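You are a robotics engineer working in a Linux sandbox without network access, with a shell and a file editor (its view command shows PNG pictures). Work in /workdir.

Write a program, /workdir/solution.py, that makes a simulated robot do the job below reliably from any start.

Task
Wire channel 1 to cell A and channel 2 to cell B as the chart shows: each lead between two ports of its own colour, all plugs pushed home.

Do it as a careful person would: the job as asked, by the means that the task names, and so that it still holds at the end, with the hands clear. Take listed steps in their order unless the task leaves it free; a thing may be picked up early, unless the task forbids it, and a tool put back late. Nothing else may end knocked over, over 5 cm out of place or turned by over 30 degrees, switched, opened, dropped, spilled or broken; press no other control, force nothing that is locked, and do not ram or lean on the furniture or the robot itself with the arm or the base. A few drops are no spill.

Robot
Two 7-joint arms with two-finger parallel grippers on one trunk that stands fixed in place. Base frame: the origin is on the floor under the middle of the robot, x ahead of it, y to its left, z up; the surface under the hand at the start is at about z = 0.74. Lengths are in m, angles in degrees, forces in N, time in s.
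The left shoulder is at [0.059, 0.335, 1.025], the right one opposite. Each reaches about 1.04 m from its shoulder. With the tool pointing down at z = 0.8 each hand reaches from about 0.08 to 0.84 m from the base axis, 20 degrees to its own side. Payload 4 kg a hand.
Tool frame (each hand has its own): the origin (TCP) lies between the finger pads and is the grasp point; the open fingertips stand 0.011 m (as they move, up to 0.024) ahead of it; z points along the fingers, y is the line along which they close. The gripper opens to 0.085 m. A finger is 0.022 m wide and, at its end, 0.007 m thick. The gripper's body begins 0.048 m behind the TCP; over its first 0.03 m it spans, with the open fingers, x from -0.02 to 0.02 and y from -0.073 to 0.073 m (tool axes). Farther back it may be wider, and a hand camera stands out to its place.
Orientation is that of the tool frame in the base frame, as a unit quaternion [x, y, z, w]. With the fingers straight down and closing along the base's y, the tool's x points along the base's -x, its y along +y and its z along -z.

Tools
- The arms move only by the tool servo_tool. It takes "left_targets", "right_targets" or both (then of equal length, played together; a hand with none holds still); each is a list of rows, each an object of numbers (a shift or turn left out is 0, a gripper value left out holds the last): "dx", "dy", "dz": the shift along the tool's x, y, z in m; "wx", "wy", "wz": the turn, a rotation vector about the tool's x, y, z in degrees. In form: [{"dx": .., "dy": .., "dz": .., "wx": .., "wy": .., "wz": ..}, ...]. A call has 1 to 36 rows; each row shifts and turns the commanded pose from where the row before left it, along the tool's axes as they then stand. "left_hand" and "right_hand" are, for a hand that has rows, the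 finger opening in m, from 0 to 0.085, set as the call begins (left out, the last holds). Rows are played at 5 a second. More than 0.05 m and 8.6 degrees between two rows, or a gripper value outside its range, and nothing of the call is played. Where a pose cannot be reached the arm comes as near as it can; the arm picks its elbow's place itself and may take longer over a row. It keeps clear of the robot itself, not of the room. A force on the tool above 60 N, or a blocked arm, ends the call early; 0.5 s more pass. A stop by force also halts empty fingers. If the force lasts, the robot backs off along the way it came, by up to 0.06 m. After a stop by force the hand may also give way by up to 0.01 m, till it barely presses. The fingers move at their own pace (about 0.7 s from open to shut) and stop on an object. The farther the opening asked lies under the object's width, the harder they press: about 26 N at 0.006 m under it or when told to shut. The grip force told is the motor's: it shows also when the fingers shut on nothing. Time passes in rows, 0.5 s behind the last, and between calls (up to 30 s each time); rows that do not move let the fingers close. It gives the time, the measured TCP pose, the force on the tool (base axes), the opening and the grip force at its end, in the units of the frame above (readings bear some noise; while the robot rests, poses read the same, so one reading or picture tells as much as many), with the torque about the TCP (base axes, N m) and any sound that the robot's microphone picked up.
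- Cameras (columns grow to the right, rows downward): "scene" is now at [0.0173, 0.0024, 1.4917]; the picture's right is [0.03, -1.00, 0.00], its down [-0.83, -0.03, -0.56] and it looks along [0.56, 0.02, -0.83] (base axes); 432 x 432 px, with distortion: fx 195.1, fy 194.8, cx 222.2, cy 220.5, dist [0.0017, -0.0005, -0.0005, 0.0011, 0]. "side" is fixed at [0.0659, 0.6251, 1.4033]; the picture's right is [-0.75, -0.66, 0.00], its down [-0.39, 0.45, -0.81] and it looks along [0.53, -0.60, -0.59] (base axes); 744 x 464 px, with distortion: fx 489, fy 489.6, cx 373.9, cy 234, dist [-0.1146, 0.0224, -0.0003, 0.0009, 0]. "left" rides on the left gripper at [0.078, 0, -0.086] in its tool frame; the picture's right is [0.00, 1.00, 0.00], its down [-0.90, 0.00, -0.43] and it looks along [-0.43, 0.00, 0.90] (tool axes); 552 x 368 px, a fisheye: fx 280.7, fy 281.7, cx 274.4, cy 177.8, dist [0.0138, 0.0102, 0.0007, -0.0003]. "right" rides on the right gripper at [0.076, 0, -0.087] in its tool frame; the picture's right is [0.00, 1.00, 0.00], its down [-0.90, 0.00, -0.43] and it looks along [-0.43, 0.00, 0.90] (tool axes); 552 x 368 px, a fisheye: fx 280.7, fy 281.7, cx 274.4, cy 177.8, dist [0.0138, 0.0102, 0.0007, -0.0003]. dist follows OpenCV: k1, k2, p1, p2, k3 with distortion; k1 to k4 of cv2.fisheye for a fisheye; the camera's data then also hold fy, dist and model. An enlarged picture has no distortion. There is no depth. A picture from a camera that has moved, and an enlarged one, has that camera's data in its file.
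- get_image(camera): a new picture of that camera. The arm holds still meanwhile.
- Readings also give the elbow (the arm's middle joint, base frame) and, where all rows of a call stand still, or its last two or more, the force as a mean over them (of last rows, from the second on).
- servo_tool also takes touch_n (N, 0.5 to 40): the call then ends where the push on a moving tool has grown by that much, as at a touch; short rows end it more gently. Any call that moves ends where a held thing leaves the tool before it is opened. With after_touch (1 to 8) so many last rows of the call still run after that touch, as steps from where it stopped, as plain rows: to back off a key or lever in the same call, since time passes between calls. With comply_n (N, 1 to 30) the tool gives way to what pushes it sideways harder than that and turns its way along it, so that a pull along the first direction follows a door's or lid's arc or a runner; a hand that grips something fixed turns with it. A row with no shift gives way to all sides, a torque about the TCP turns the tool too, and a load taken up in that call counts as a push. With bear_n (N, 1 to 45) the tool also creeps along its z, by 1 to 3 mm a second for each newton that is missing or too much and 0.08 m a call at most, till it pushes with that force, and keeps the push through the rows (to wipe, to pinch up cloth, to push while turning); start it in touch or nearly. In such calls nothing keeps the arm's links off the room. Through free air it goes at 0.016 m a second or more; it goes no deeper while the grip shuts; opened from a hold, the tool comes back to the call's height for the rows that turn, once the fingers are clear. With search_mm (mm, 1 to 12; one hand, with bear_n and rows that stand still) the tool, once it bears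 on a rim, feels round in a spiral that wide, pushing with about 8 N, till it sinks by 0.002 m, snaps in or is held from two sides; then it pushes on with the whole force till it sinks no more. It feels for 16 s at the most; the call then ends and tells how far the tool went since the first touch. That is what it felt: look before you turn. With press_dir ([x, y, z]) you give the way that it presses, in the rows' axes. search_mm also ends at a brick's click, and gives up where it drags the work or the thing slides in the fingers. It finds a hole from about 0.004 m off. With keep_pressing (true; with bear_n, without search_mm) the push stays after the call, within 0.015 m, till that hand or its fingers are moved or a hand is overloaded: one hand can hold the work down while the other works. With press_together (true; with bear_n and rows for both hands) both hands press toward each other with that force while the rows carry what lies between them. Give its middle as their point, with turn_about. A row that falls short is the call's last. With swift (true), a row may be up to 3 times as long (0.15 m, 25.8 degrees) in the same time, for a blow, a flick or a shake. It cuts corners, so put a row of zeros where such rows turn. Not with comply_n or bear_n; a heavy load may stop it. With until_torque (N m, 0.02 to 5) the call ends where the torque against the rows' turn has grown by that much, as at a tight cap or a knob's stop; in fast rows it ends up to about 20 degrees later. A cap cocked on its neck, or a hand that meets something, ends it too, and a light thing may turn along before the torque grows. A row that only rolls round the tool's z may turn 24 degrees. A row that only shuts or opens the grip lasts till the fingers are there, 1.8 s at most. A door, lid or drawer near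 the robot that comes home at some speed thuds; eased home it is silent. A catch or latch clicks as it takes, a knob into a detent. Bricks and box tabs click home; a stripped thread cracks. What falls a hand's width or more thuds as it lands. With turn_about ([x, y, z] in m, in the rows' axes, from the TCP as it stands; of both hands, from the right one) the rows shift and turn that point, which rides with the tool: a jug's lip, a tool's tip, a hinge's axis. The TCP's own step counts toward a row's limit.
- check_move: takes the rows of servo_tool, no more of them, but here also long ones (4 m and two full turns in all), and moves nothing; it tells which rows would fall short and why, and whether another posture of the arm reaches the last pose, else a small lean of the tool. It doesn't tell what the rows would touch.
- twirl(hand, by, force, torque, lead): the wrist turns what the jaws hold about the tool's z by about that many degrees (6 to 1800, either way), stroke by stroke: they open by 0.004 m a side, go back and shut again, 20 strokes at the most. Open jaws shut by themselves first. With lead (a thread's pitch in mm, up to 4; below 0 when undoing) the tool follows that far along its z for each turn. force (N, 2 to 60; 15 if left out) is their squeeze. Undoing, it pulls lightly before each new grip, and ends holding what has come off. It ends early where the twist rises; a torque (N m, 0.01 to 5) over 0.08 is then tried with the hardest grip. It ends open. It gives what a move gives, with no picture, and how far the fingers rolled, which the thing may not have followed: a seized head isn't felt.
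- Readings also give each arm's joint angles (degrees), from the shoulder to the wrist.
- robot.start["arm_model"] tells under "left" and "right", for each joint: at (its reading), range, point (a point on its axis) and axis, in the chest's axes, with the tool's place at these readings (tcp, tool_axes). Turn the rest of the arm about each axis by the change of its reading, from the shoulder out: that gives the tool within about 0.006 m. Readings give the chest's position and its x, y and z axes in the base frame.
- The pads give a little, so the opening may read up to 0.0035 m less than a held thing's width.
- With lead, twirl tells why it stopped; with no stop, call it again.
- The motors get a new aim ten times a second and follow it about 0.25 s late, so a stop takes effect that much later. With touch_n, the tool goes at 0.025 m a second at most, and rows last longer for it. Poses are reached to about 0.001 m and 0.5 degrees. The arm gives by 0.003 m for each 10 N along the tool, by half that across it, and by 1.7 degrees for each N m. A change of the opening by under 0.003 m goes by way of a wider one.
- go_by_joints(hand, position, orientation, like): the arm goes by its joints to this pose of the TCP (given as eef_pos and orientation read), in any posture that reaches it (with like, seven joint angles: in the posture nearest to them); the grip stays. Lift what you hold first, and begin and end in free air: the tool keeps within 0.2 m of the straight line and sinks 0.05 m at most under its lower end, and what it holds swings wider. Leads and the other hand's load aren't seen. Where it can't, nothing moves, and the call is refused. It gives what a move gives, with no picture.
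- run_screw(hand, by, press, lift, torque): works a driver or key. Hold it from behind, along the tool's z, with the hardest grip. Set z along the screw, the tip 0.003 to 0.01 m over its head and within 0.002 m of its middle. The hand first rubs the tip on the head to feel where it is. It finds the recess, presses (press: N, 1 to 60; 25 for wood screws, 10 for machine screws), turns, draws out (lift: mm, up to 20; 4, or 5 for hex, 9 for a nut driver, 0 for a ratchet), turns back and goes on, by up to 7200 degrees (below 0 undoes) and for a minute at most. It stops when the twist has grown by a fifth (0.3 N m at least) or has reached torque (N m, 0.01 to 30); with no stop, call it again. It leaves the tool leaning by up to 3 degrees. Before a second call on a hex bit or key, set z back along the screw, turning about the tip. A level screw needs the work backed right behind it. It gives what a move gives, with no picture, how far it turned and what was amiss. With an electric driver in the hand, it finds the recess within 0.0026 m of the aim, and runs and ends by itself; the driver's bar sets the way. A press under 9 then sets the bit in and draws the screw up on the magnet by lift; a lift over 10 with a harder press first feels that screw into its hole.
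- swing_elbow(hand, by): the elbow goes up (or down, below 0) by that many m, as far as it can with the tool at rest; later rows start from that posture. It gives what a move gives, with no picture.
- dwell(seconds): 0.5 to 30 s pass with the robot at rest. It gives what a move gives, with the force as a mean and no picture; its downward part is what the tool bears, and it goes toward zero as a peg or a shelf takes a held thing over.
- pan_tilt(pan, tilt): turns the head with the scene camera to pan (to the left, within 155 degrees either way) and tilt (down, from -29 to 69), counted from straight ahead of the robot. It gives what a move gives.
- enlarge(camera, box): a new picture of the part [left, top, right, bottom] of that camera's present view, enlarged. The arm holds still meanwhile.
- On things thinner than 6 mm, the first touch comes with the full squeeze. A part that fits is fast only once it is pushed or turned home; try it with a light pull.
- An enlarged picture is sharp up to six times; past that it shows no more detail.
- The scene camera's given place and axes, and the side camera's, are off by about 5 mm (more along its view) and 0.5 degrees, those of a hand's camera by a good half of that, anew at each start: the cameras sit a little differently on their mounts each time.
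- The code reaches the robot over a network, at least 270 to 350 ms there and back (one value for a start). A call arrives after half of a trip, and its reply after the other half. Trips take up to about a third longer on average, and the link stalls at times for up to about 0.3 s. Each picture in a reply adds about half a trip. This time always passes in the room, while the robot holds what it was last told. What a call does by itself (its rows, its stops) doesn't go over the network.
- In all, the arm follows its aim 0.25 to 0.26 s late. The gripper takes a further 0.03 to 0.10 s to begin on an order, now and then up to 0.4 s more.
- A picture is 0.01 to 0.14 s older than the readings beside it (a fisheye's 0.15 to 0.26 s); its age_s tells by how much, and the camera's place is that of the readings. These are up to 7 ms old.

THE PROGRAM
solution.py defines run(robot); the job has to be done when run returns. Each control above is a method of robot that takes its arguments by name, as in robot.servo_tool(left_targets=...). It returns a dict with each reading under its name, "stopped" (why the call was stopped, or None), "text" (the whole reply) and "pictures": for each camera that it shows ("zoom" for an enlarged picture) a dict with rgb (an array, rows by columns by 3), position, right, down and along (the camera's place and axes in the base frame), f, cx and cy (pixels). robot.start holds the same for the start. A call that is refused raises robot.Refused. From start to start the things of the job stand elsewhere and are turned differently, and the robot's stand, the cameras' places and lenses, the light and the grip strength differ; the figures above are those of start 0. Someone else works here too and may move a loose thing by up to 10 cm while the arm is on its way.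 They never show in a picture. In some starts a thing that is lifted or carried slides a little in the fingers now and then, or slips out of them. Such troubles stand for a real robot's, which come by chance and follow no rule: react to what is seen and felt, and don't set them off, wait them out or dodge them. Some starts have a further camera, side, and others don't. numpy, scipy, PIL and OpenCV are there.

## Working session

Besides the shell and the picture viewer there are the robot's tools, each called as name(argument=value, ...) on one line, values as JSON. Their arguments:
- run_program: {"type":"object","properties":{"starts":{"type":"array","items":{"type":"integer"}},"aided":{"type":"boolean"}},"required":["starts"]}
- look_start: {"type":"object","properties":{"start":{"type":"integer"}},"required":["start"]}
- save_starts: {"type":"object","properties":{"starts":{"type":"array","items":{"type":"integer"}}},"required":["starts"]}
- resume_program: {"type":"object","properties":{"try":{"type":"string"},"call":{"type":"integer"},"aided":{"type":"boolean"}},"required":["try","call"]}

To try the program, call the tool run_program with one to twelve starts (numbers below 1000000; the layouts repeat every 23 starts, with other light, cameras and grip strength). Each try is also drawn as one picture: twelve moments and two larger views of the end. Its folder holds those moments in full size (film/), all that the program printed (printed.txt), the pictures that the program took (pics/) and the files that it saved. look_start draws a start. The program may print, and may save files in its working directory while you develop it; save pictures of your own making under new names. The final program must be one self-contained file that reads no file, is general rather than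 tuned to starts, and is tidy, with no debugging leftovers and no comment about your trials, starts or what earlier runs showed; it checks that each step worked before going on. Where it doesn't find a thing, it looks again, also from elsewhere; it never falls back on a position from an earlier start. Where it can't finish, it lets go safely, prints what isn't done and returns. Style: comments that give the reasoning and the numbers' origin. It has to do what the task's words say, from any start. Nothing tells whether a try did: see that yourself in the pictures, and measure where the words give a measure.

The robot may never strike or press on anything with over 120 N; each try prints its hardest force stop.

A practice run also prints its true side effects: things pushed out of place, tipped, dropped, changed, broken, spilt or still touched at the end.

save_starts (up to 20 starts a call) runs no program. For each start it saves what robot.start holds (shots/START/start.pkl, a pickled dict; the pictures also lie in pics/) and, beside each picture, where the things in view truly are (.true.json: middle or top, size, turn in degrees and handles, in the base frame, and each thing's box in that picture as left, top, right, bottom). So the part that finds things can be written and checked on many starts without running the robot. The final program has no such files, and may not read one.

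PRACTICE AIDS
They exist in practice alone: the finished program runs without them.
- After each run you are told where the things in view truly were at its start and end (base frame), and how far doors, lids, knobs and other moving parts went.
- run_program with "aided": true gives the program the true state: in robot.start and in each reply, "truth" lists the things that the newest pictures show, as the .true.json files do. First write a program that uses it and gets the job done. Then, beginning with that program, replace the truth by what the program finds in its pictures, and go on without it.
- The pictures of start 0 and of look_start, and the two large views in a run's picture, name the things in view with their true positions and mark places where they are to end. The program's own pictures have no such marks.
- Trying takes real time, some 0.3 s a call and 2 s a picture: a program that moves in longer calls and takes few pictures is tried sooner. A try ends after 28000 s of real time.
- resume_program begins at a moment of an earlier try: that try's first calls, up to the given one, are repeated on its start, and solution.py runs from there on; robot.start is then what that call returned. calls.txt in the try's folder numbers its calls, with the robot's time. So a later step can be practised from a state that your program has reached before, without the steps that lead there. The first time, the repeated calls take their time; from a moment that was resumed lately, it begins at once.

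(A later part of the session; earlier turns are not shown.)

run_program(starts=[0,7,8,17,18,20,3,12], aided=true)

```text
start 0: the program ran to its end; ended at 702 s after 401 calls; force stops 0; side effects: none; picture: runs/010_start0/film.png
truly, at the start (base frame, m): red patch lead middle [0.456, -0.055, 0.745]; red banana plug middle [0.536, 0.013, 0.746], turned -64.0 degrees; red banana plug middle [0.56, -0.005, 0.746], turned -57.0 degrees; green patch lead middle [0.45, 0.352, 0.743]; green banana plug middle [0.562, 0.341, 0.746], turned -107.0 degrees; green banana plug middle [0.55, 0.301, 0.746], turned -107.0 degrees; yellow patch lead middle [0.459, -0.068, 0.743]; yellow banana plug middle [0.581, -0.082, 0.746], turned -100.0 degrees; yellow banana plug middle [0.547, -0.117, 0.746], turned -99.0 degrees; red patch lead middle [0.395, 0.22, 0.743]; red banana plug middle [0.509, 0.228, 0.746], turned -97.0 degrees; red banana plug middle [0.501, 0.186, 0.746], turned -95.0 degrees; green patch lead middle [0.385, -0.179, 0.743]; green banana plug middle [0.498, -0.174, 0.746], turned -99.0 degrees; green banana plug middle [0.492, -0.215, 0.746], turned -99.0 degrees; yellow patch lead middle [0.465, 0.161, 0.743]
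truly, at the end (base frame, m): red patch lead middle [0.525, -0.106, 0.782]; red banana plug middle [0.608, 0.012, 0.785], turned 97.0 degrees; red banana plug middle [0.608, -0.229, 0.785], turned -91.0 degrees; green patch lead middle [0.502, 0.179, 0.766]; green banana plug middle [0.608, 0.235, 0.785], turned -90.0 degrees; green banana plug middle [0.608, 0.12, 0.785], turned -90.0 degrees; yellow patch lead middle [0.503, -0.131, 0.763]; yellow banana plug middle [0.608, -0.072, 0.785], turned -90.0 degrees; yellow banana plug middle [0.608, -0.187, 0.785], turned -90.0 degrees; red patch lead middle [0.503, 0.214, 0.763]; red banana plug middle [0.608, 0.277, 0.785], turned -90.0 degrees; red banana plug middle [0.608, 0.162, 0.785], turned -90.0 degrees; green patch lead middle [0.51, -0.112, 0.77]; green banana plug middle [0.608, -0.03, 0.785], turned -89.0 degrees; green banana plug middle [0.608, -0.145, 0.785], turned -90.0 degrees; yellow patch lead middle [0.502, 0.134, 0.757]
seated [(0.1), (0.1), (0.3), (-0.9), (-0.0), (0.2), (0.3), (0.4), (-0.4), (0.6), (-0.4)] 17 scenes 6 setbacks

start 7: the program ran to its end; ended at 725 s after 391 calls; force stops 0; side effects: none; picture: runs/010_start7/film.png
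truly, at the start (base frame, m): red patch lead middle [0.57, -0.017, 0.743]; red banana plug middle [0.676, 0.021, 0.746], turned -81.0 degrees; red banana plug middle [0.683, -0.02, 0.746], turned -81.0 degrees; green patch lead middle [0.577, 0.222, 0.743]; green banana plug middle [0.655, 0.303, 0.746], turned -58.0 degrees; green banana plug middle [0.679, 0.268, 0.746], turned -55.0 degrees; yellow patch lead middle [0.517, -0.121, 0.743]; yellow banana plug middle [0.615, -0.065, 0.746], turned -69.0 degrees; yellow banana plug middle [0.627, -0.106, 0.746], turned -74.0 degrees; red patch lead middle [0.525, 0.211, 0.745]; red banana plug middle [0.631, 0.209, 0.748], turned -104.0 degrees; red banana plug middle [0.635, 0.173, 0.746], turned -104.0 degrees; green patch lead middle [0.52, -0.202, 0.743]; green banana plug middle [0.62, -0.151, 0.746], turned -72.0 degrees; green banana plug middle [0.632, -0.189, 0.746], turned -77.0 degrees; yellow patch lead middle [0.532, 0.114, 0.743]
truly, at the end (base frame, m): red patch lead middle [0.623, -0.105, 0.762]; red banana plug middle [0.708, 0.012, 0.785], turned -89.0 degrees; red banana plug middle [0.708, -0.229, 0.785], turned -91.0 degrees; green patch lead middle [0.603, 0.189, 0.766]; green banana plug middle [0.708, 0.235, 0.785], turned -90.0 degrees; green banana plug middle [0.708, 0.12, 0.785], turned -90.0 degrees; yellow patch lead middle [0.604, -0.12, 0.764]; yellow banana plug middle [0.708, -0.072, 0.785], turned -90.0 degrees; yellow banana plug middle [0.708, -0.187, 0.785], turned -90.0 degrees; red patch lead middle [0.604, 0.208, 0.767]; red banana plug middle [0.708, 0.277, 0.785], turned -90.0 degrees; red banana plug middle [0.708, 0.162, 0.785], turned -90.0 degrees; green patch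 lead middle [0.612, -0.116, 0.759]; green banana plug middle [0.708, -0.03, 0.785], turned -90.0 degrees; green banana plug middle [0.695, -0.23, 0.746], turned -143.0 degrees; yellow patch lead middle [0.62, 0.198, 0.775]
seated [(1.6), (1.2), (0.8), (0.9), (0.5), (2.0), (-0.0), (-0.3), (0.5), (1.4), (-0.1)] 17 scenes 6 setbacks

start 8: the program ran to its end; ended at 759 s after 401 calls; force stops 2, the hardest at 62 N; side effects: none; picture: runs/010_start8/film.png
truly, at the start (base frame, m): red patch lead middle [0.495, -0.061, 0.743]; red banana plug middle [0.603, -0.03, 0.746], turned -85.0 degrees; red banana plug middle [0.607, -0.071, 0.746], turned -85.0 degrees; green patch lead middle [0.432, 0.151, 0.742]; green banana plug middle [0.54, 0.179, 0.746], turned -87.0 degrees; green banana plug middle [0.544, 0.137, 0.746], turned -86.0 degrees; yellow patch lead middle [0.545, -0.15, 0.743]; yellow banana plug middle [0.655, -0.124, 0.746], turned -87.0 degrees; yellow banana plug middle [0.657, -0.166, 0.746], turned -87.0 degrees; red patch lead middle [0.562, 0.188, 0.743]; red banana plug middle [0.67, 0.219, 0.746], turned -85.0 degrees; red banana plug middle [0.674, 0.177, 0.746], turned -85.0 degrees; green patch lead middle [0.557, -0.311, 0.743]; green banana plug middle [0.647, -0.243, 0.746], turned -64.0 degrees; green banana plug middle [0.666, -0.281, 0.746], turned -64.0 degrees; yellow patch lead middle [0.564, 0.116, 0.743]
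truly, at the end (base frame, m): red patch lead middle [0.62, -0.161, 0.771]; red banana plug middle [0.708, -0.038, 0.785], turned -90.0 degrees; red banana plug middle [0.708, -0.279, 0.785], turned -90.0 degrees; green patch lead middle [0.578, 0.085, 0.755]; green banana plug middle [0.623, 0.193, 0.746], turned -45.0 degrees; green banana plug middle [0.708, 0.07, 0.785], turned -90.0 degrees; yellow patch lead middle [0.607, -0.162, 0.766]; yellow banana plug middle [0.708, -0.122, 0.785], turned -90.0 degrees; yellow banana plug middle [0.708, -0.237, 0.785], turned -90.0 degrees; red patch lead middle [0.617, 0.14, 0.766]; red banana plug middle [0.708, 0.227, 0.785], turned -90.0 degrees; red banana plug middle [0.708, 0.112, 0.785], turned -90.0 degrees; green patch lead middle [0.602, -0.143, 0.769]; green banana plug middle [0.708, -0.08, 0.785], turned -90.0 degrees; green banana plug middle [0.708, -0.195, 0.785], turned -90.0 degrees; yellow patch lead middle [0.617, 0.206, 0.763]
seated [(6.9), (0.4), (0.2), (0.1), (0.3), (0.4), (0.7), (-0.0), (1.0), (-0.2)] 17 scenes 6 setbacks

start 17: the program ran to its end; ended at 731 s after 386 calls; force stops 0; side effects: none; picture: runs/010_start17/film.png
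truly, at the start (base frame, m): red patch lead middle [0.526, -0.12, 0.743]; red banana plug middle [0.636, -0.142, 0.746], turned -112.0 degrees; red banana plug middle [0.62, -0.181, 0.746], turned -112.0 degrees; green patch lead middle [0.52, 0.112, 0.743]; green banana plug middle [0.631, 0.142, 0.746], turned -81.0 degrees; green banana plug middle [0.629, 0.103, 0.746], turned -82.0 degrees; yellow patch lead middle [0.48, -0.25, 0.743]; yellow banana plug middle [0.589, -0.223, 0.746], turned -87.0 degrees; yellow banana plug middle [0.592, -0.265, 0.746], turned -87.0 degrees; red patch lead middle [0.508, 0.056, 0.743]; red banana plug middle [0.614, 0.045, 0.746], turned -111.0 degrees; red banana plug middle [0.613, 0.005, 0.746], turned -106.0 degrees; green patch lead middle [0.51, -0.41, 0.743]; green banana plug middle [0.606, -0.35, 0.746], turned -68.0 degrees; green banana plug middle [0.621, -0.389, 0.746], turned -68.0 degrees; yellow patch lead middle [0.479, -0.039, 0.743]
truly, at the end (base frame, m): red patch lead middle [0.57, -0.259, 0.772]; red banana plug middle [0.658, -0.138, 0.785], turned -90.0 degrees; red banana plug middle [0.658, -0.379, 0.785], turned -90.0 degrees; green patch lead middle [0.553, 0.026, 0.764]; green banana plug middle [0.658, 0.085, 0.785], turned -90.0 degrees; green banana plug middle [0.658, -0.03, 0.785], turned -90.0 degrees; yellow patch lead middle [0.554, -0.271, 0.764]; yellow banana plug middle [0.658, -0.222, 0.785], turned -90.0 degrees; yellow banana plug middle [0.658, -0.337, 0.785], turned -90.0 degrees; red patch lead middle [0.551, -0.012, 0.753]; red banana plug middle [0.647, 0.007, 0.747], turned 127.0 degrees; red banana plug middle [0.648, -0.059, 0.746], turned 49.0 degrees; green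 patch lead middle [0.555, -0.253, 0.764]; green banana plug middle [0.657, -0.18, 0.785], turned -89.0 degrees; green banana plug middle [0.658, -0.295, 0.785], turned -90.0 degrees; yellow patch lead middle [0.574, 0.047, 0.763]
seated [(0.7), (0.7), (2.0), (3.3), (0.5), (1.2), (0.7), (0.1), (1.3), (-0.3)] 17 scenes 7 setbacks

start 18: the program ran to its end; ended at 887 s after 399 calls; force stops 0; side effects: none; picture: runs/010_start18/film.png
truly, at the start (base frame, m): red patch lead middle [0.574, -0.002, 0.743]; red banana plug middle [0.658, 0.074, 0.746], turned -57.0 degrees; red banana plug middle [0.679, 0.038, 0.746], turned -60.0 degrees; green patch lead middle [0.525, 0.274, 0.743]; green banana plug middle [0.612, 0.345, 0.746], turned -62.0 degrees; green banana plug middle [0.633, 0.308, 0.746], turned -62.0 degrees; yellow patch lead middle [0.53, -0.082, 0.746]; yellow banana plug middle [0.618, -0.01, 0.748], turned -64.0 degrees; yellow banana plug middle [0.643, -0.062, 0.746], turned -68.0 degrees; red patch lead middle [0.49, 0.227, 0.743]; red banana plug middle [0.598, 0.26, 0.746], turned -82.0 degrees; red banana plug middle [0.603, 0.218, 0.746], turned -83.0 degrees; green patch lead middle [0.586, -0.099, 0.743]; green banana plug middle [0.691, -0.14, 0.746], turned -122.0 degrees; green banana plug middle [0.669, -0.175, 0.746], turned -122.0 degrees; yellow patch lead middle [0.579, 0.185, 0.743]
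truly, at the end (base frame, m): red patch lead middle [0.625, -0.057, 0.771]; red banana plug middle [0.708, -0.179, 0.785], turned -90.0 degrees; red banana plug middle [0.708, 0.062, 0.785], turned 90.0 degrees; green patch lead middle [0.623, 0.228, 0.762]; green banana plug middle [0.708, 0.285, 0.785], turned -90.0 degrees; green banana plug middle [0.708, 0.17, 0.785], turned -91.0 degrees; yellow patch lead middle [0.578, -0.104, 0.771]; yellow banana plug middle [0.655, -0.023, 0.748], turned -78.0 degrees; yellow banana plug middle [0.708, -0.137, 0.785], turned 55.0 degrees; red patch lead middle [0.626, 0.202, 0.744]; red banana plug middle [0.702, 0.281, 0.746], turned -36.0 degrees; red banana plug middle [0.728, 0.245, 0.746], turned -67.0 degrees; green patch lead middle [0.603, -0.043, 0.765]; green banana plug middle [0.708, 0.02, 0.785], turned -90.0 degrees; green banana plug middle [0.708, -0.095, 0.785], turned -90.0 degrees; yellow patch lead middle [0.622, 0.248, 0.767]
seated [(0.2), (0.1), (0.2), (0.5), (0.9), (0.4), (0.4), (0.3)] 17 scenes 8 setbacks

start 20: the program ran to its end; ended at 676 s after 383 calls; force stops 0; side effects: none; picture: runs/010_start20/film.png
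truly, at the start (base frame, m): red patch lead middle [0.391, -0.03, 0.744]; red banana plug middle [0.502, -0.043, 0.75], turned -111.0 degrees; red banana plug middle [0.493, -0.074, 0.746], turned -101.0 degrees; green patch lead middle [0.481, 0.287, 0.743]; green banana plug middle [0.591, 0.263, 0.746], turned -113.0 degrees; green banana plug middle [0.575, 0.225, 0.746], turned -113.0 degrees; yellow patch lead middle [0.472, -0.06, 0.743]; yellow banana plug middle [0.583, -0.055, 0.746], turned -93.0 degrees; yellow banana plug middle [0.58, -0.096, 0.746], turned -99.0 degrees; red patch lead middle [0.402, 0.161, 0.743]; red banana plug middle [0.513, 0.141, 0.746], turned -111.0 degrees; red banana plug middle [0.497, 0.101, 0.746], turned -111.0 degrees; green patch lead middle [0.435, -0.212, 0.743]; green banana plug middle [0.547, -0.226, 0.746], turned -108.0 degrees; green banana plug middle [0.533, -0.266, 0.746], turned -108.0 degrees; yellow patch lead middle [0.477, 0.014, 0.744]
truly, at the end (base frame, m): red patch lead middle [0.521, -0.156, 0.771]; red banana plug middle [0.608, -0.037, 0.785], turned -91.0 degrees; red banana plug middle [0.609, -0.279, 0.785], turned -90.0 degrees; green patch lead middle [0.506, 0.146, 0.765]; green banana plug middle [0.608, 0.185, 0.785], turned -90.0 degrees; green banana plug middle [0.608, 0.07, 0.785], turned -90.0 degrees; yellow patch lead middle [0.504, -0.171, 0.762]; yellow banana plug middle [0.608, -0.122, 0.785], turned -90.0 degrees; yellow banana plug middle [0.608, -0.237, 0.785], turned -90.0 degrees; red patch lead middle [0.503, 0.164, 0.765]; red banana plug middle [0.608, 0.227, 0.785], turned -90.0 degrees; red banana plug middle [0.608, 0.112, 0.785], turned -90.0 degrees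; green patch lead middle [0.505, -0.152, 0.765]; green banana plug middle [0.609, -0.08, 0.785], turned -90.0 degrees; green banana plug middle [0.609, -0.195, 0.785], turned -90.0 degrees; yellow patch lead middle [0.56, 0.111, 0.788]
seated [(0.5), (0.8), (0.4), (0.2), (0.8), (0.3), (0.2), (0.6), (-0.4), (1.3), (-0.4)] 17 scenes 6 setbacks

start 3: the program ran to its end; ended at 744 s after 408 calls; force stops 0; side effects: none; picture: runs/010_start3/film.png
truly, at the start (base frame, m): red patch lead middle [0.396, -0.02, 0.743]; red banana plug middle [0.506, 0.006, 0.746], turned -85.0 degrees; red banana plug middle [0.507, -0.037, 0.746], turned -88.0 degrees; green patch lead middle [0.411, 0.286, 0.743]; green banana plug middle [0.52, 0.316, 0.746], turned -86.0 degrees; green banana plug middle [0.523, 0.274, 0.746], turned -86.0 degrees; yellow patch lead middle [0.386, -0.123, 0.743]; yellow banana plug middle [0.493, -0.087, 0.746], turned -82.0 degrees; yellow banana plug middle [0.499, -0.128, 0.746], turned -82.0 degrees; red patch lead middle [0.456, 0.166, 0.743]; red banana plug middle [0.559, 0.213, 0.746], turned -76.0 degrees; red banana plug middle [0.569, 0.172, 0.746], turned -76.0 degrees; green patch lead middle [0.478, -0.261, 0.743]; green banana plug middle [0.583, -0.221, 0.746], turned -80.0 degrees; green banana plug middle [0.591, -0.262, 0.746], turned -80.0 degrees; yellow patch lead middle [0.422, 0.009, 0.744]
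truly, at the end (base frame, m): red patch lead middle [0.524, -0.102, 0.772]; red banana plug middle [0.608, 0.012, 0.785], turned -90.0 degrees; red banana plug middle [0.608, -0.229, 0.785], turned -90.0 degrees; green patch lead middle [0.502, 0.178, 0.765]; green banana plug middle [0.608, 0.235, 0.785], turned -90.0 degrees; green banana plug middle [0.608, 0.12, 0.785], turned -90.0 degrees; yellow patch lead middle [0.503, -0.127, 0.763]; yellow banana plug middle [0.608, -0.072, 0.785], turned -90.0 degrees; yellow banana plug middle [0.608, -0.187, 0.785], turned -90.0 degrees; red patch lead middle [0.503, 0.22, 0.764]; red banana plug middle [0.608, 0.277, 0.785], turned -90.0 degrees; red banana plug middle [0.608, 0.162, 0.785], turned -90.0 degrees; green patch lead middle [0.503, -0.086, 0.765]; green banana plug middle [0.608, -0.03, 0.785], turned -90.0 degrees; green banana plug middle [0.608, -0.145, 0.785], turned -90.0 degrees; yellow patch lead middle [0.521, 0.196, 0.773]
seated [(0.3), (0.8), (0.3), (0.1), (0.1), (0.6), (0.2), (0.0), (0.3), (0.1), (0.7), (-0.3)] 15 scenes 2 setbacks

start 12: the program ran to its end; ended at 914 s after 450 calls; force stops 0; side effects: none; picture: runs/010_start12/film.png
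truly, at the start (base frame, m): red patch lead middle [0.49, -0.082, 0.744]; red banana plug middle [0.589, -0.027, 0.746], turned -70.0 degrees; red banana plug middle [0.6, -0.065, 0.746], turned -72.0 degrees; green patch lead middle [0.462, 0.261, 0.743]; green banana plug middle [0.575, 0.263, 0.746], turned -100.0 degrees; green banana plug middle [0.568, 0.221, 0.746], turned -100.0 degrees; yellow patch lead middle [0.52, -0.136, 0.744]; yellow banana plug middle [0.628, -0.127, 0.746], turned -95.0 degrees; yellow banana plug middle [0.632, -0.161, 0.746], turned -96.0 degrees; red patch lead middle [0.447, 0.148, 0.743]; red banana plug middle [0.56, 0.146, 0.746], turned -102.0 degrees; red banana plug middle [0.551, 0.105, 0.746], turned -102.0 degrees; green patch lead middle [0.479, -0.221, 0.743]; green banana plug middle [0.588, -0.248, 0.746], turned -115.0 degrees; green banana plug middle [0.571, -0.286, 0.746], turned -115.0 degrees; yellow patch lead middle [0.531, 0.087, 0.742]
truly, at the end (base frame, m): red patch lead middle [0.571, -0.156, 0.771]; red banana plug middle [0.658, -0.038, 0.785], turned -90.0 degrees; red banana plug middle [0.658, -0.279, 0.785], turned -90.0 degrees; green patch lead middle [0.552, 0.126, 0.765]; green banana plug middle [0.658, 0.185, 0.785], turned -90.0 degrees; green banana plug middle [0.658, 0.07, 0.785], turned -90.0 degrees; yellow patch lead middle [0.553, -0.181, 0.765]; yellow banana plug middle [0.658, -0.122, 0.785], turned -91.0 degrees; yellow banana plug middle [0.658, -0.237, 0.785], turned -90.0 degrees; red patch lead middle [0.448, 0.159, 0.743]; red banana plug middle [0.561, 0.145, 0.747], turned -103.0 degrees; red banana plug middle [0.552, 0.162, 0.746], turned -82.0 degrees; green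 patch lead middle [0.558, -0.16, 0.765]; green banana plug middle [0.658, -0.08, 0.785], turned -89.0 degrees; green banana plug middle [0.658, -0.195, 0.785], turned -90.0 degrees; yellow patch lead middle [0.569, 0.175, 0.757]
seated [(0.3), (0.1), (-1.2), (0.7), (0.6), (0.3), (-0.8), (0.8), (-0.9)] 17 scenes 8 setbacks
```

```bash
cd /workdir; ls; ls dev; wc -l dev/p*.py; for s in 0 7 8 17 18 20 3 12; do echo "== $s"; grep -n '!' runs/010_start$s/notes.txt | head -20; done
```

```text
__pycache__
dev
pics
runs
shots
solution.py
start0
build.sh
cam.py
gather.py
lib0.py
load.py
m.png
m2.png
m3.png
mont.py
old_p4.py
old_p5.py
p1_base.py
p2_ports.py
p3_scene.py
p4_grasp.py
p5_hand.py
p6_plan.py
prof
rec.py
replay.py
t10.py
t11.py
t2.py
t3.py
t4.py
t5.py
t6.py
t7.py
t8.py
t9.py
t_ba.py
t_dims.py
t_scene.py
  232 dev/p1_base.py
  179 dev/p2_ports.py
  402 dev/p3_scene.py
  161 dev/p4_grasp.py
  202 dev/p5_hand.py
  104 dev/p6_plan.py
 1280 total
== 0
94:  ! the fingers met something on the way down
98:  ! the fingers met something on the way down
102:  ! the fingers met something on the way down
106:  ! the fingers met something on the way down
110:  ! the fingers met something on the way down
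114:  ! the fingers met something on the way down
== 7
34:  ! held like this the plug cannot be pushed home
87:  ! the fingers did not close on the plug alone
107:  ! the fingers met something on the way in
111:  ! the fingers met something on the way in
115:  ! the fingers met something on the way in
119:  ! the fingers met something on the way down
== 8
88:  ! the fingers did not close on the plug alone
93:  ! the fingers did not close on the plug alone
99:  ! another lead is between the fingers
105:  ! another lead is between the fingers
119:  ! another lead is between the fingers
124:  ! the fingers did not close on the plug alone
== 17
86:  ! the fingers did not close on the plug alone
90:  ! the fingers met something on the way in
94:  ! the fingers met something on the way down
98:  ! the fingers met something on the way in
102:  ! the fingers met something on the way in
106:  ! the fingers met something on the way down
111:  ! the fingers met something on the way down
== 18
64:  ! the fingers met something on the way down
69:  ! the fingers did not close on the plug alone
82:  ! the fingers did not close on the plug alone
86:  ! the plug is no longer where it was
90:  ! the plug is no longer where it was
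94:  ! the plug is no longer where it was
98:  ! the fingers met something on the way in
107:  ! held like this the plug cannot be pushed home
== 20
85:  ! the fingers met something on the way down
97:  ! the fingers met something on the way down
101:  ! the fingers met something on the way down
105:  ! the fingers met something on the way down
109:  ! the fingers met something on the way down
113:  ! the fingers met something on the way down
== 3
34:  ! held like this the plug cannot be pushed home
112:  ! the pin did not find its hole
== 12
68:  ! held like this the plug cannot be pushed home
78:  ! held like this the plug cannot be pushed home
88:  ! held like this the plug cannot be pushed home
98:  ! held like this the plug cannot be pushed home
111:  ! the fingers did not close on the plug alone
116:  ! the fingers did not close on the plug alone
129:  ! the fingers met something on the way down
134:  ! the fingers did not close on the plug alone
```

```bash
cd /workdir/dev; cat p5_hand.py p6_plan.py
```

```text
# ------------------------------------------------------------------------------------ handling

class Setback(Exception):
    """One try at a plug did not work; the bench has to be surveyed again."""


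# From this far up the fingertips are above the seated plugs and their cables.
HOVER = 0.07
CARRY_Z = PORT_Z + 0.035
# Gaps between pin and face: one at which the ring does not show behind the plug, one to aim from.
LOOK_GAP, AIM_GAP = 0.022, 0.005
# A port holds its plug with about 8 N; the boxes do not move under 25 N.
PUSH_FORCE = 20


def tool_pose(held, plug):
    """The tool pose that brings a held plug (given in the tool frame) to the pose of `plug`."""
    axes = plug.axes @ held.axes.T
    return plug.place - axes @ held.place, axes


def in_tool(plug, pose):
    place, axes = pose
    return Plug(plug.colour, axes.T @ (plug.place - place), axes.T @ plug.axes)


def squared(held):
    """The closed fingers centre a plug between them and turn it flat to their pads."""
    pin = unit(held.axes[:, 0] * [1, 0, 1])
    return Plug(held.colour, held.place * [1, 0, 1], np.column_stack([pin, [0, 1, 0], np.cross(pin, [0, 1, 0])]))


class Hand:
    """One hand at work, and the pose in its tool frame of the plug that it holds."""

    def __init__(self, rig, name, row):
        self.rig, self.name, self.row = rig, name, row
        self.held = None
        self.pitch_bias = 0.0

    def pose(self):
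        return self.rig.pose(self.name)

    def move(self, *waypoints, **options):
        return self.rig.move({self.name: list(waypoints)}, **options)

    def hold(self, plug):
        self.held = squared(in_tool(plug, self.pose()))

    def plug(self):
        place, axes = self.pose()
        return Plug(self.held.colour, place + axes @ self.held.place, axes @ self.held.axes)

    def pose_before(self, port, gap):
        return tool_pose(self.held, plug_at(port, PIN_LENGTH + gap))

    def check_grip(self, trouble):
        """The pads give a little, so the 12 mm body may read up to 3 mm less."""
        if not 0.009 < self.rig.opening(self.name) < 0.0138:
            self.held = None
            raise Setback(trouble)

    def can_reach(self, grasp, port):
        held = in_tool(grasp.plug, grasp.pose(grasp.path[-1]))
        waypoints = [grasp.pose(grasp.path[-1], HOVER), grasp.pose(grasp.path[0]), grasp.pose(grasp.path[-1])]
        if port:
            waypoints += [tool_pose(held, plug_at(port, gap)) for gap in (PIN_LENGTH + LOOK_GAP, -0.005)]
        rows = rows_along(self.pose(), waypoints, [2] * len(waypoints))
        try:
            return "fall short" not in self.rig.robot.check_move(**{self.name + "_targets": rows})["text"]
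        except self.rig.robot.Refused:
            return False

    def take(self, grasp):
        rig, plug = self.rig, grasp.plug
        other = HANDS[self.name == "left"]
        place, axes = grasp.pose(grasp.path[-1], HOVER)
        rig.move({self.name: [(place + 0.05 * UP, axes), (place, axes)], other: [self.row.rest_pose(other)] * 2},
                 grip=0.05, rest=2)
        # Someone may have moved the lead since the survey.
        seen = fit_plug([rig.look(self.name, HOVER_BOX)], plug, 0.004 * plug.axes.T[:2], (0, 0, 6))
        print("  hover", (plug.axes.T @ (seen.place - plug.place) * 1000).round(1), round(wrap(seen.yaw - plug.yaw), 1), round(seen.misfit, 2))
        if seen.misfit > plug.misfit + 0.35 or np.linalg.norm(seen.place - plug.place) > 0.005:
            raise Setback("the plug is no longer where it was")

        entry = grasp.path[0]
        self.move(grasp.pose(entry, HOVER), grasp.pose(entry, 0.05), step=0.012, grip=grasp.opening)
        rig.settle(self.name, grasp.pose(entry, 0.05), 0.0012)
        self.move(grasp.pose(entry), step=0.005, touch_n=5)
        short = self.pose()[0][2] - grasp.pose(entry)[0][2]
        if short > 0.005:
            raise Setback("the fingers met something on the way down")
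        if len(grasp.path) > 1:
            # Had the fingertips come down on the bench, they now slide just above it.
            clear = max(short + 0.0005, 0) * (entry[2] < grasp.path[-1][2] + 0.001) * UP
            self.move(*[grasp.pose(tips + clear) for tips in grasp.path[1:]], step=0.005, touch_n=8)
            if np.linalg.norm(self.pose()[0] - grasp.pose(grasp.path[-1])[0]) > 0.006:
                raise Setback("the fingers met something on the way in")
        rig.grip(self.name, 0.0)
        print("  grip short", round(short * 1000, 1), "width", rig.opening(self.name), rig.force(self.name))
        self.check_grip("the fingers did not close on the plug alone")

        # The plug still lies at its height, so one picture tells how far along it the fingers are.
        self.hold(Plug(plug.colour, plug.place, plug_axes(plug.yaw, plug.pitch)))
        guess, view = self.plug(), rig.look(self.name, GRIP_BOX)
        seen = fit_plug([view], guess, [0.004 * guess.axes[:, 0], 0.002 * guess.axes[:, 1]])
        self.hold(seen)
        outline = Outline(view, seen)
        body = outline.inside(seen, [BODY])
        print("  ref", (guess.axes.T @ (seen.place - guess.place) * 1000).round(1), round(seen.misfit, 2), "own", round(body @ outline.own / body.sum(), 2), "others", round(body @ outline.others / body.sum(), 2))
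        if body @ outline.others > 0.1 * body.sum() or body @ outline.own < 0.3 * body.sum():
            self.held = None
            raise Setback("another lead is between the fingers")
        self.pitch_bias = self.sight(view).pitch - self.plug().pitch

    def sight(self, view):
        """The held plug as a view shows it. Its distance from the camera cannot be seen and is kept."""
        guess = self.plug()
        across = np.cross(unit(guess.place - view.origin), guess.axes[:, 1])
        return fit_plug([view], guess, [0.005 * across, 0.002 * guess.axes[:, 1]], (0, 8, 0))

    def carry(self, port, back):
        plug = self.plug()
        low = plug.along(-back) + 0.003 * UP
        # While it turns, the pin keeps 2 cm from the faces.
        high = low * [1, 1, 0] + CARRY_Z * UP - max(TIP_AHEAD + 0.02 - self.row.before(low), 0) * port.inward
        place, axes = self.pose_before(port, LOOK_GAP)
        done = self.move(*[tool_pose(self.held, Plug(plug.colour, spot, plug.axes)) for spot in (low, high)],
                         (place + (CARRY_Z - PORT_Z) * UP, axes), (place, axes), step=0.018, rest=2)
        print("  carried", self.rig.force(self.name), self.rig.opening(self.name), self.rig.reading["stopped"])
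        self.check_grip("the plug slipped out on the way")
        if not done:
            raise Setback("the hand was stopped on the way")

    def push(self, port, search):
        """Feels the pin into its hole and pushes. Gives whether it snapped home, and how far it sank."""
        inward = self.pose()[1].T @ port.inward
        self.rig.servo({self.name: [self.rig.STILL] * 2}, bear_n=PUSH_FORCE, search_mm=search, press_dir=inward.tolist())
        reading = self.rig.reading
        went = reading.get(f"the {self.name} tool went since the first touch", np.zeros(3))
        print("  in", ((self.plug().along(TIP_AHEAD) - port.place) * 1000).round(1), went, reading.get("heard"), self.rig.force(self.name), reading["t"])
        return "snap" in str(reading.get("heard")), float(port.inward @ went)

    def insert(self, port):
        for search in (4, 7):
            # The plug may have slid in the fingers.
            seen = self.sight(self.rig.look(self.name, GRIP_BOX))
            guess = self.plug()
            print("  held", (guess.axes.T @ (seen.place - guess.place) * 1000).round(1), "pitch", round(seen.pitch - self.pitch_bias, 1), round(self.pitch_bias, 1), round(seen.misfit, 2))
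            self.hold(Plug(seen.colour, seen.place, plug_axes(seen.yaw, seen.pitch - self.pitch_bias)))
            place, axes = self.pose_before(port, -PIN_LENGTH)
            if room_from_boxes(self.row, place + FINGER_AHEAD * axes[:, 2], axes) < 0:
                raise Setback("held like this the plug cannot be pushed home")
            aim = self.pose_before(port, AIM_GAP)
            self.move(aim, step=0.01)
            self.rig.settle(self.name, aim, 0.0007)
            snapped, sank = self.push(port, search)
            if snapped:
                return
            self.check_grip("the plug slipped out at the port")
            if sank > 0.007:
                return self.push_again(port, PIN_LENGTH - sank)
            # The pin is on the face, which tells how far it really is from the camera.
            plug = self.plug()
            ray = plug.place - self.pose()[0] - self.pose()[1] @ CAMERA_IN_TOOL
            miss = np.clip(plug.gap(port) - PIN_LENGTH + sank, -0.008, 0.008)
            self.hold(Plug(plug.colour, plug.place + ray * miss / (ray @ port.inward), plug.axes))
            self.move(self.pose_before(port, LOOK_GAP), step=0.01, rest=2)
        raise Setback("the pin did not find its hole")

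    def push_again(self, port, gap):
        """A plug that went in askew jams. Let go, it lines up with the hole and can be gripped anew."""
        plug = plug_at(port, max(gap, 0))
        self.held = None
        self.rig.grip(self.name, 0.02)
        axes = plug.axes @ tool_axes(0, TILTS[0])
        self.move((plug.along(GRIP_AT - 0.003) - 0.002 * UP - FINGER_AHEAD * axes[:, 2], axes), step=0.005, touch_n=8)
        self.rig.grip(self.name, 0.0)
        self.check_grip("the plug fell out of its port")
        self.hold(plug)
        snapped, _ = self.push(port, 1)
        self.held = None
        if not snapped:
            raise Setback("the plug was not heard to snap home")

    def put_down(self):
        """Lowers the plug to the bench, back from the ports so that it is not under a seated one."""
        plug = self.plug()
        high = plug.place - max(0.075 - self.row.before(plug.place), 0) * heading(self.row.yaw)
        low = high * [1, 1, 0] + (LYING_Z + 0.002) * UP
        self.move(*[tool_pose(self.held, Plug(plug.colour, spot, plug_axes(plug.yaw))) for spot in (high, low)],
                  step=0.005, touch_n=4)

    def let_go(self):
        self.held = None
        if self.rig.opening(self.name) < 0.018:
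            self.rig.grip(self.name, 0.022)
        place, axes = self.pose()
        clear = place - 0.05 * axes[:, 2]
        self.move((clear, axes), (clear + max(TABLE_Z + 0.2 - clear[2], 0) * UP, axes), step=0.025, rest=0)


# ------------------------------------------------------------------------------------ planning

def mate_of(port, ports):
    """The port that the chart joins to this one."""
    return next(other for other in ports if other is not port and (other.hand, other.colour) == (port.hand, port.colour))


def open_leads(scene, ports):
    """For each unfinished lead, its loose plugs with the ports where they belong."""
    leads = []
    for colour in COLOURS:
        plugs = scene.coloured(colour)
        free = [port for port in ports if port.colour == colour and all(plug.port is not port for plug in plugs)]
        leads += [[(plug, mate_of(plug.partner.port, ports))] for plug in plugs
                  if not plug.port and plug.partner and plug.partner.port and mate_of(plug.partner.port, ports) in free]
        pairs = [pair for pair in zip(free, free[1:]) if pair[0].hand == pair[1].hand]
        loose = sorted(((plug, plug.partner) for plug in plugs if plug.partner and not plug.port and not plug.partner.port
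                        and scene.row.left(plug.place) > scene.row.left(plug.partner.place)),
                       key=lambda ends: -scene.row.left(ends[0].place + ends[1].place))
        if len(loose) == len(pairs):
            leads += [list(zip(ends, pair)) for ends, pair in zip(loose, pairs)]
    return leads


def finished_lead(first, second):
    """About where a lead will lie between two ports: an arch of the cable's length."""
    t = np.linspace(0, 1, 70)[:, None]
    start, end = (plug_at(port).along(-TAIL_BEHIND) for port in (first, second))
    for out in np.arange(0.05, 0.25, 0.005):
        cable = start + (end - start) * t ** 2 * (3 - 2 * t) - 3 * t * (1 - t) * out * first.inward
        if np.linalg.norm(np.diff(cable, axis=0), axis=1).sum() > 0.96 * CABLE_LENGTH:
            break
    return np.concatenate([cable] + [balls_of(plug_at(port))[:, :3] for port in (first, second)])


def ranked_moves(scene, ports, failed):
    """Plugs to do next, as (cost, plug, port), the best first.

    A finished lead spans the bench where other plugs lie. So the leads are put in the order in
    which they cover the fewest loose plugs, and what is easy to grasp now is preferred.
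    """
    row, leads = scene.row, open_leads(scene, ports)
    harm = np.zeros((len(leads),) * 2)
    for index, lead in enumerate(leads):
        cable = finished_lead(lead[0][1], mate_of(lead[0][1], ports))
        for later, other in enumerate(leads):
            for plug, _ in other * (later != index):
                gap = np.linalg.norm((cable - plug.place)[:, :2], axis=1).min()
                # Worst off are plugs under a seated one, and those on which a loop comes to lie.
                weight = np.interp(row.before(plug.place), (0.05, 0.075, 0.11, 0.14), (8, 4, 4, 6))
                harm[index, later] += weight * np.clip((0.032 - gap) / 0.015, 0, 1)
    orders = {order: sum(harm[pair] for pair in itertools.combinations(order, 2))
              for order in itertools.permutations(range(len(leads)))}
    moves = []
    for index, lead in enumerate(leads):
        cost = min(total for order, total in orders.items() if order[0] == index) - min(orders.values())
        grasp_costs = [plan_grasp(plug, Surroundings(scene, plug), TILTS[0], failed).cost for plug, _ in lead]
        # The plug on the side to which the lead travels goes first, so that the cable makes no loop.
        leftward = sum(row.left(port.place) - row.left(plug.place) for plug, port in lead) > 0
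        for end, (plug, port) in enumerate(lead):
            order_cost = -3 if len(lead) == 1 else 4 * (end == leftward)
            moves.append((cost + order_cost + grasp_costs[end] + 0.5 * (sum(grasp_costs) - grasp_costs[end]), plug, port))
    return sorted(moves, key=lambda move: move[0])


def choose_grasp(hands, scene, plug, port, failed):
    """The best grasp that one of the hands can reach, as (hand, grasp), or None."""
    around = Surroundings(scene, plug)
    grasps = [plan_grasp(plug, around, tilt, failed) for tilt in TILTS]
    # A port's own hand has measured it and needs not reach across.
    options = sorted(itertools.product(hands, grasps), key=lambda option: option[1].cost + 2 * (option[0].name != port.hand))
    return next(((hand, grasp) for hand, grasp in options
                 if grasp.cost < min(other.cost for other in grasps) + 6 and hand.can_reach(grasp, port)), None)


def run(robot):
    rig = Rig(robot)
    row, ports = find_ports(rig)
    hands = [Hand(rig, name, row) for name in HANDS]
    failed = []
    for _ in range(17):
        scene = Scene(row, survey_views(rig, row, (0, 0)), ports)
        for cost, plug, port in ranked_moves(scene, ports, failed):
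            if choice := choose_grasp(hands, scene, plug, port, failed):
                break
            print("  unreachable", port.name, round(plug.yaw))
        else:
            break
        hand, grasp = choice
        print(port.name, hand.name, "from", round(row.before(plug.place), 3), round(row.left(plug.place), 3), round(plug.place[2], 3), round(plug.yaw), round(plug.pitch), "cost", round(cost, 1), round(grasp.cost, 1),
              "tilt", round(np.degrees(np.arccos(-grasp.axes[2, 2]))), "open", grasp.opening, "entry", (plug.axes.T @ (grasp.path[0] - plug.place) * 1000).round(), "final", (plug.axes.T @ (grasp.path[-1] - plug.place) * 1000).round(), "back", round(grasp.back, 3))
        try:
            hand.take(grasp)
            hand.carry(port, grasp.back)
            hand.insert(port)
        except Setback as setback:
            print("  !", setback)
            failed.append(grasp.path[0])
            if hand.held:
                hand.put_down()
        hand.let_go()
    print("seated", [round(plug.gap(plug.port) * 1000, 1) for plug in scene.plugs if plug.port])
```

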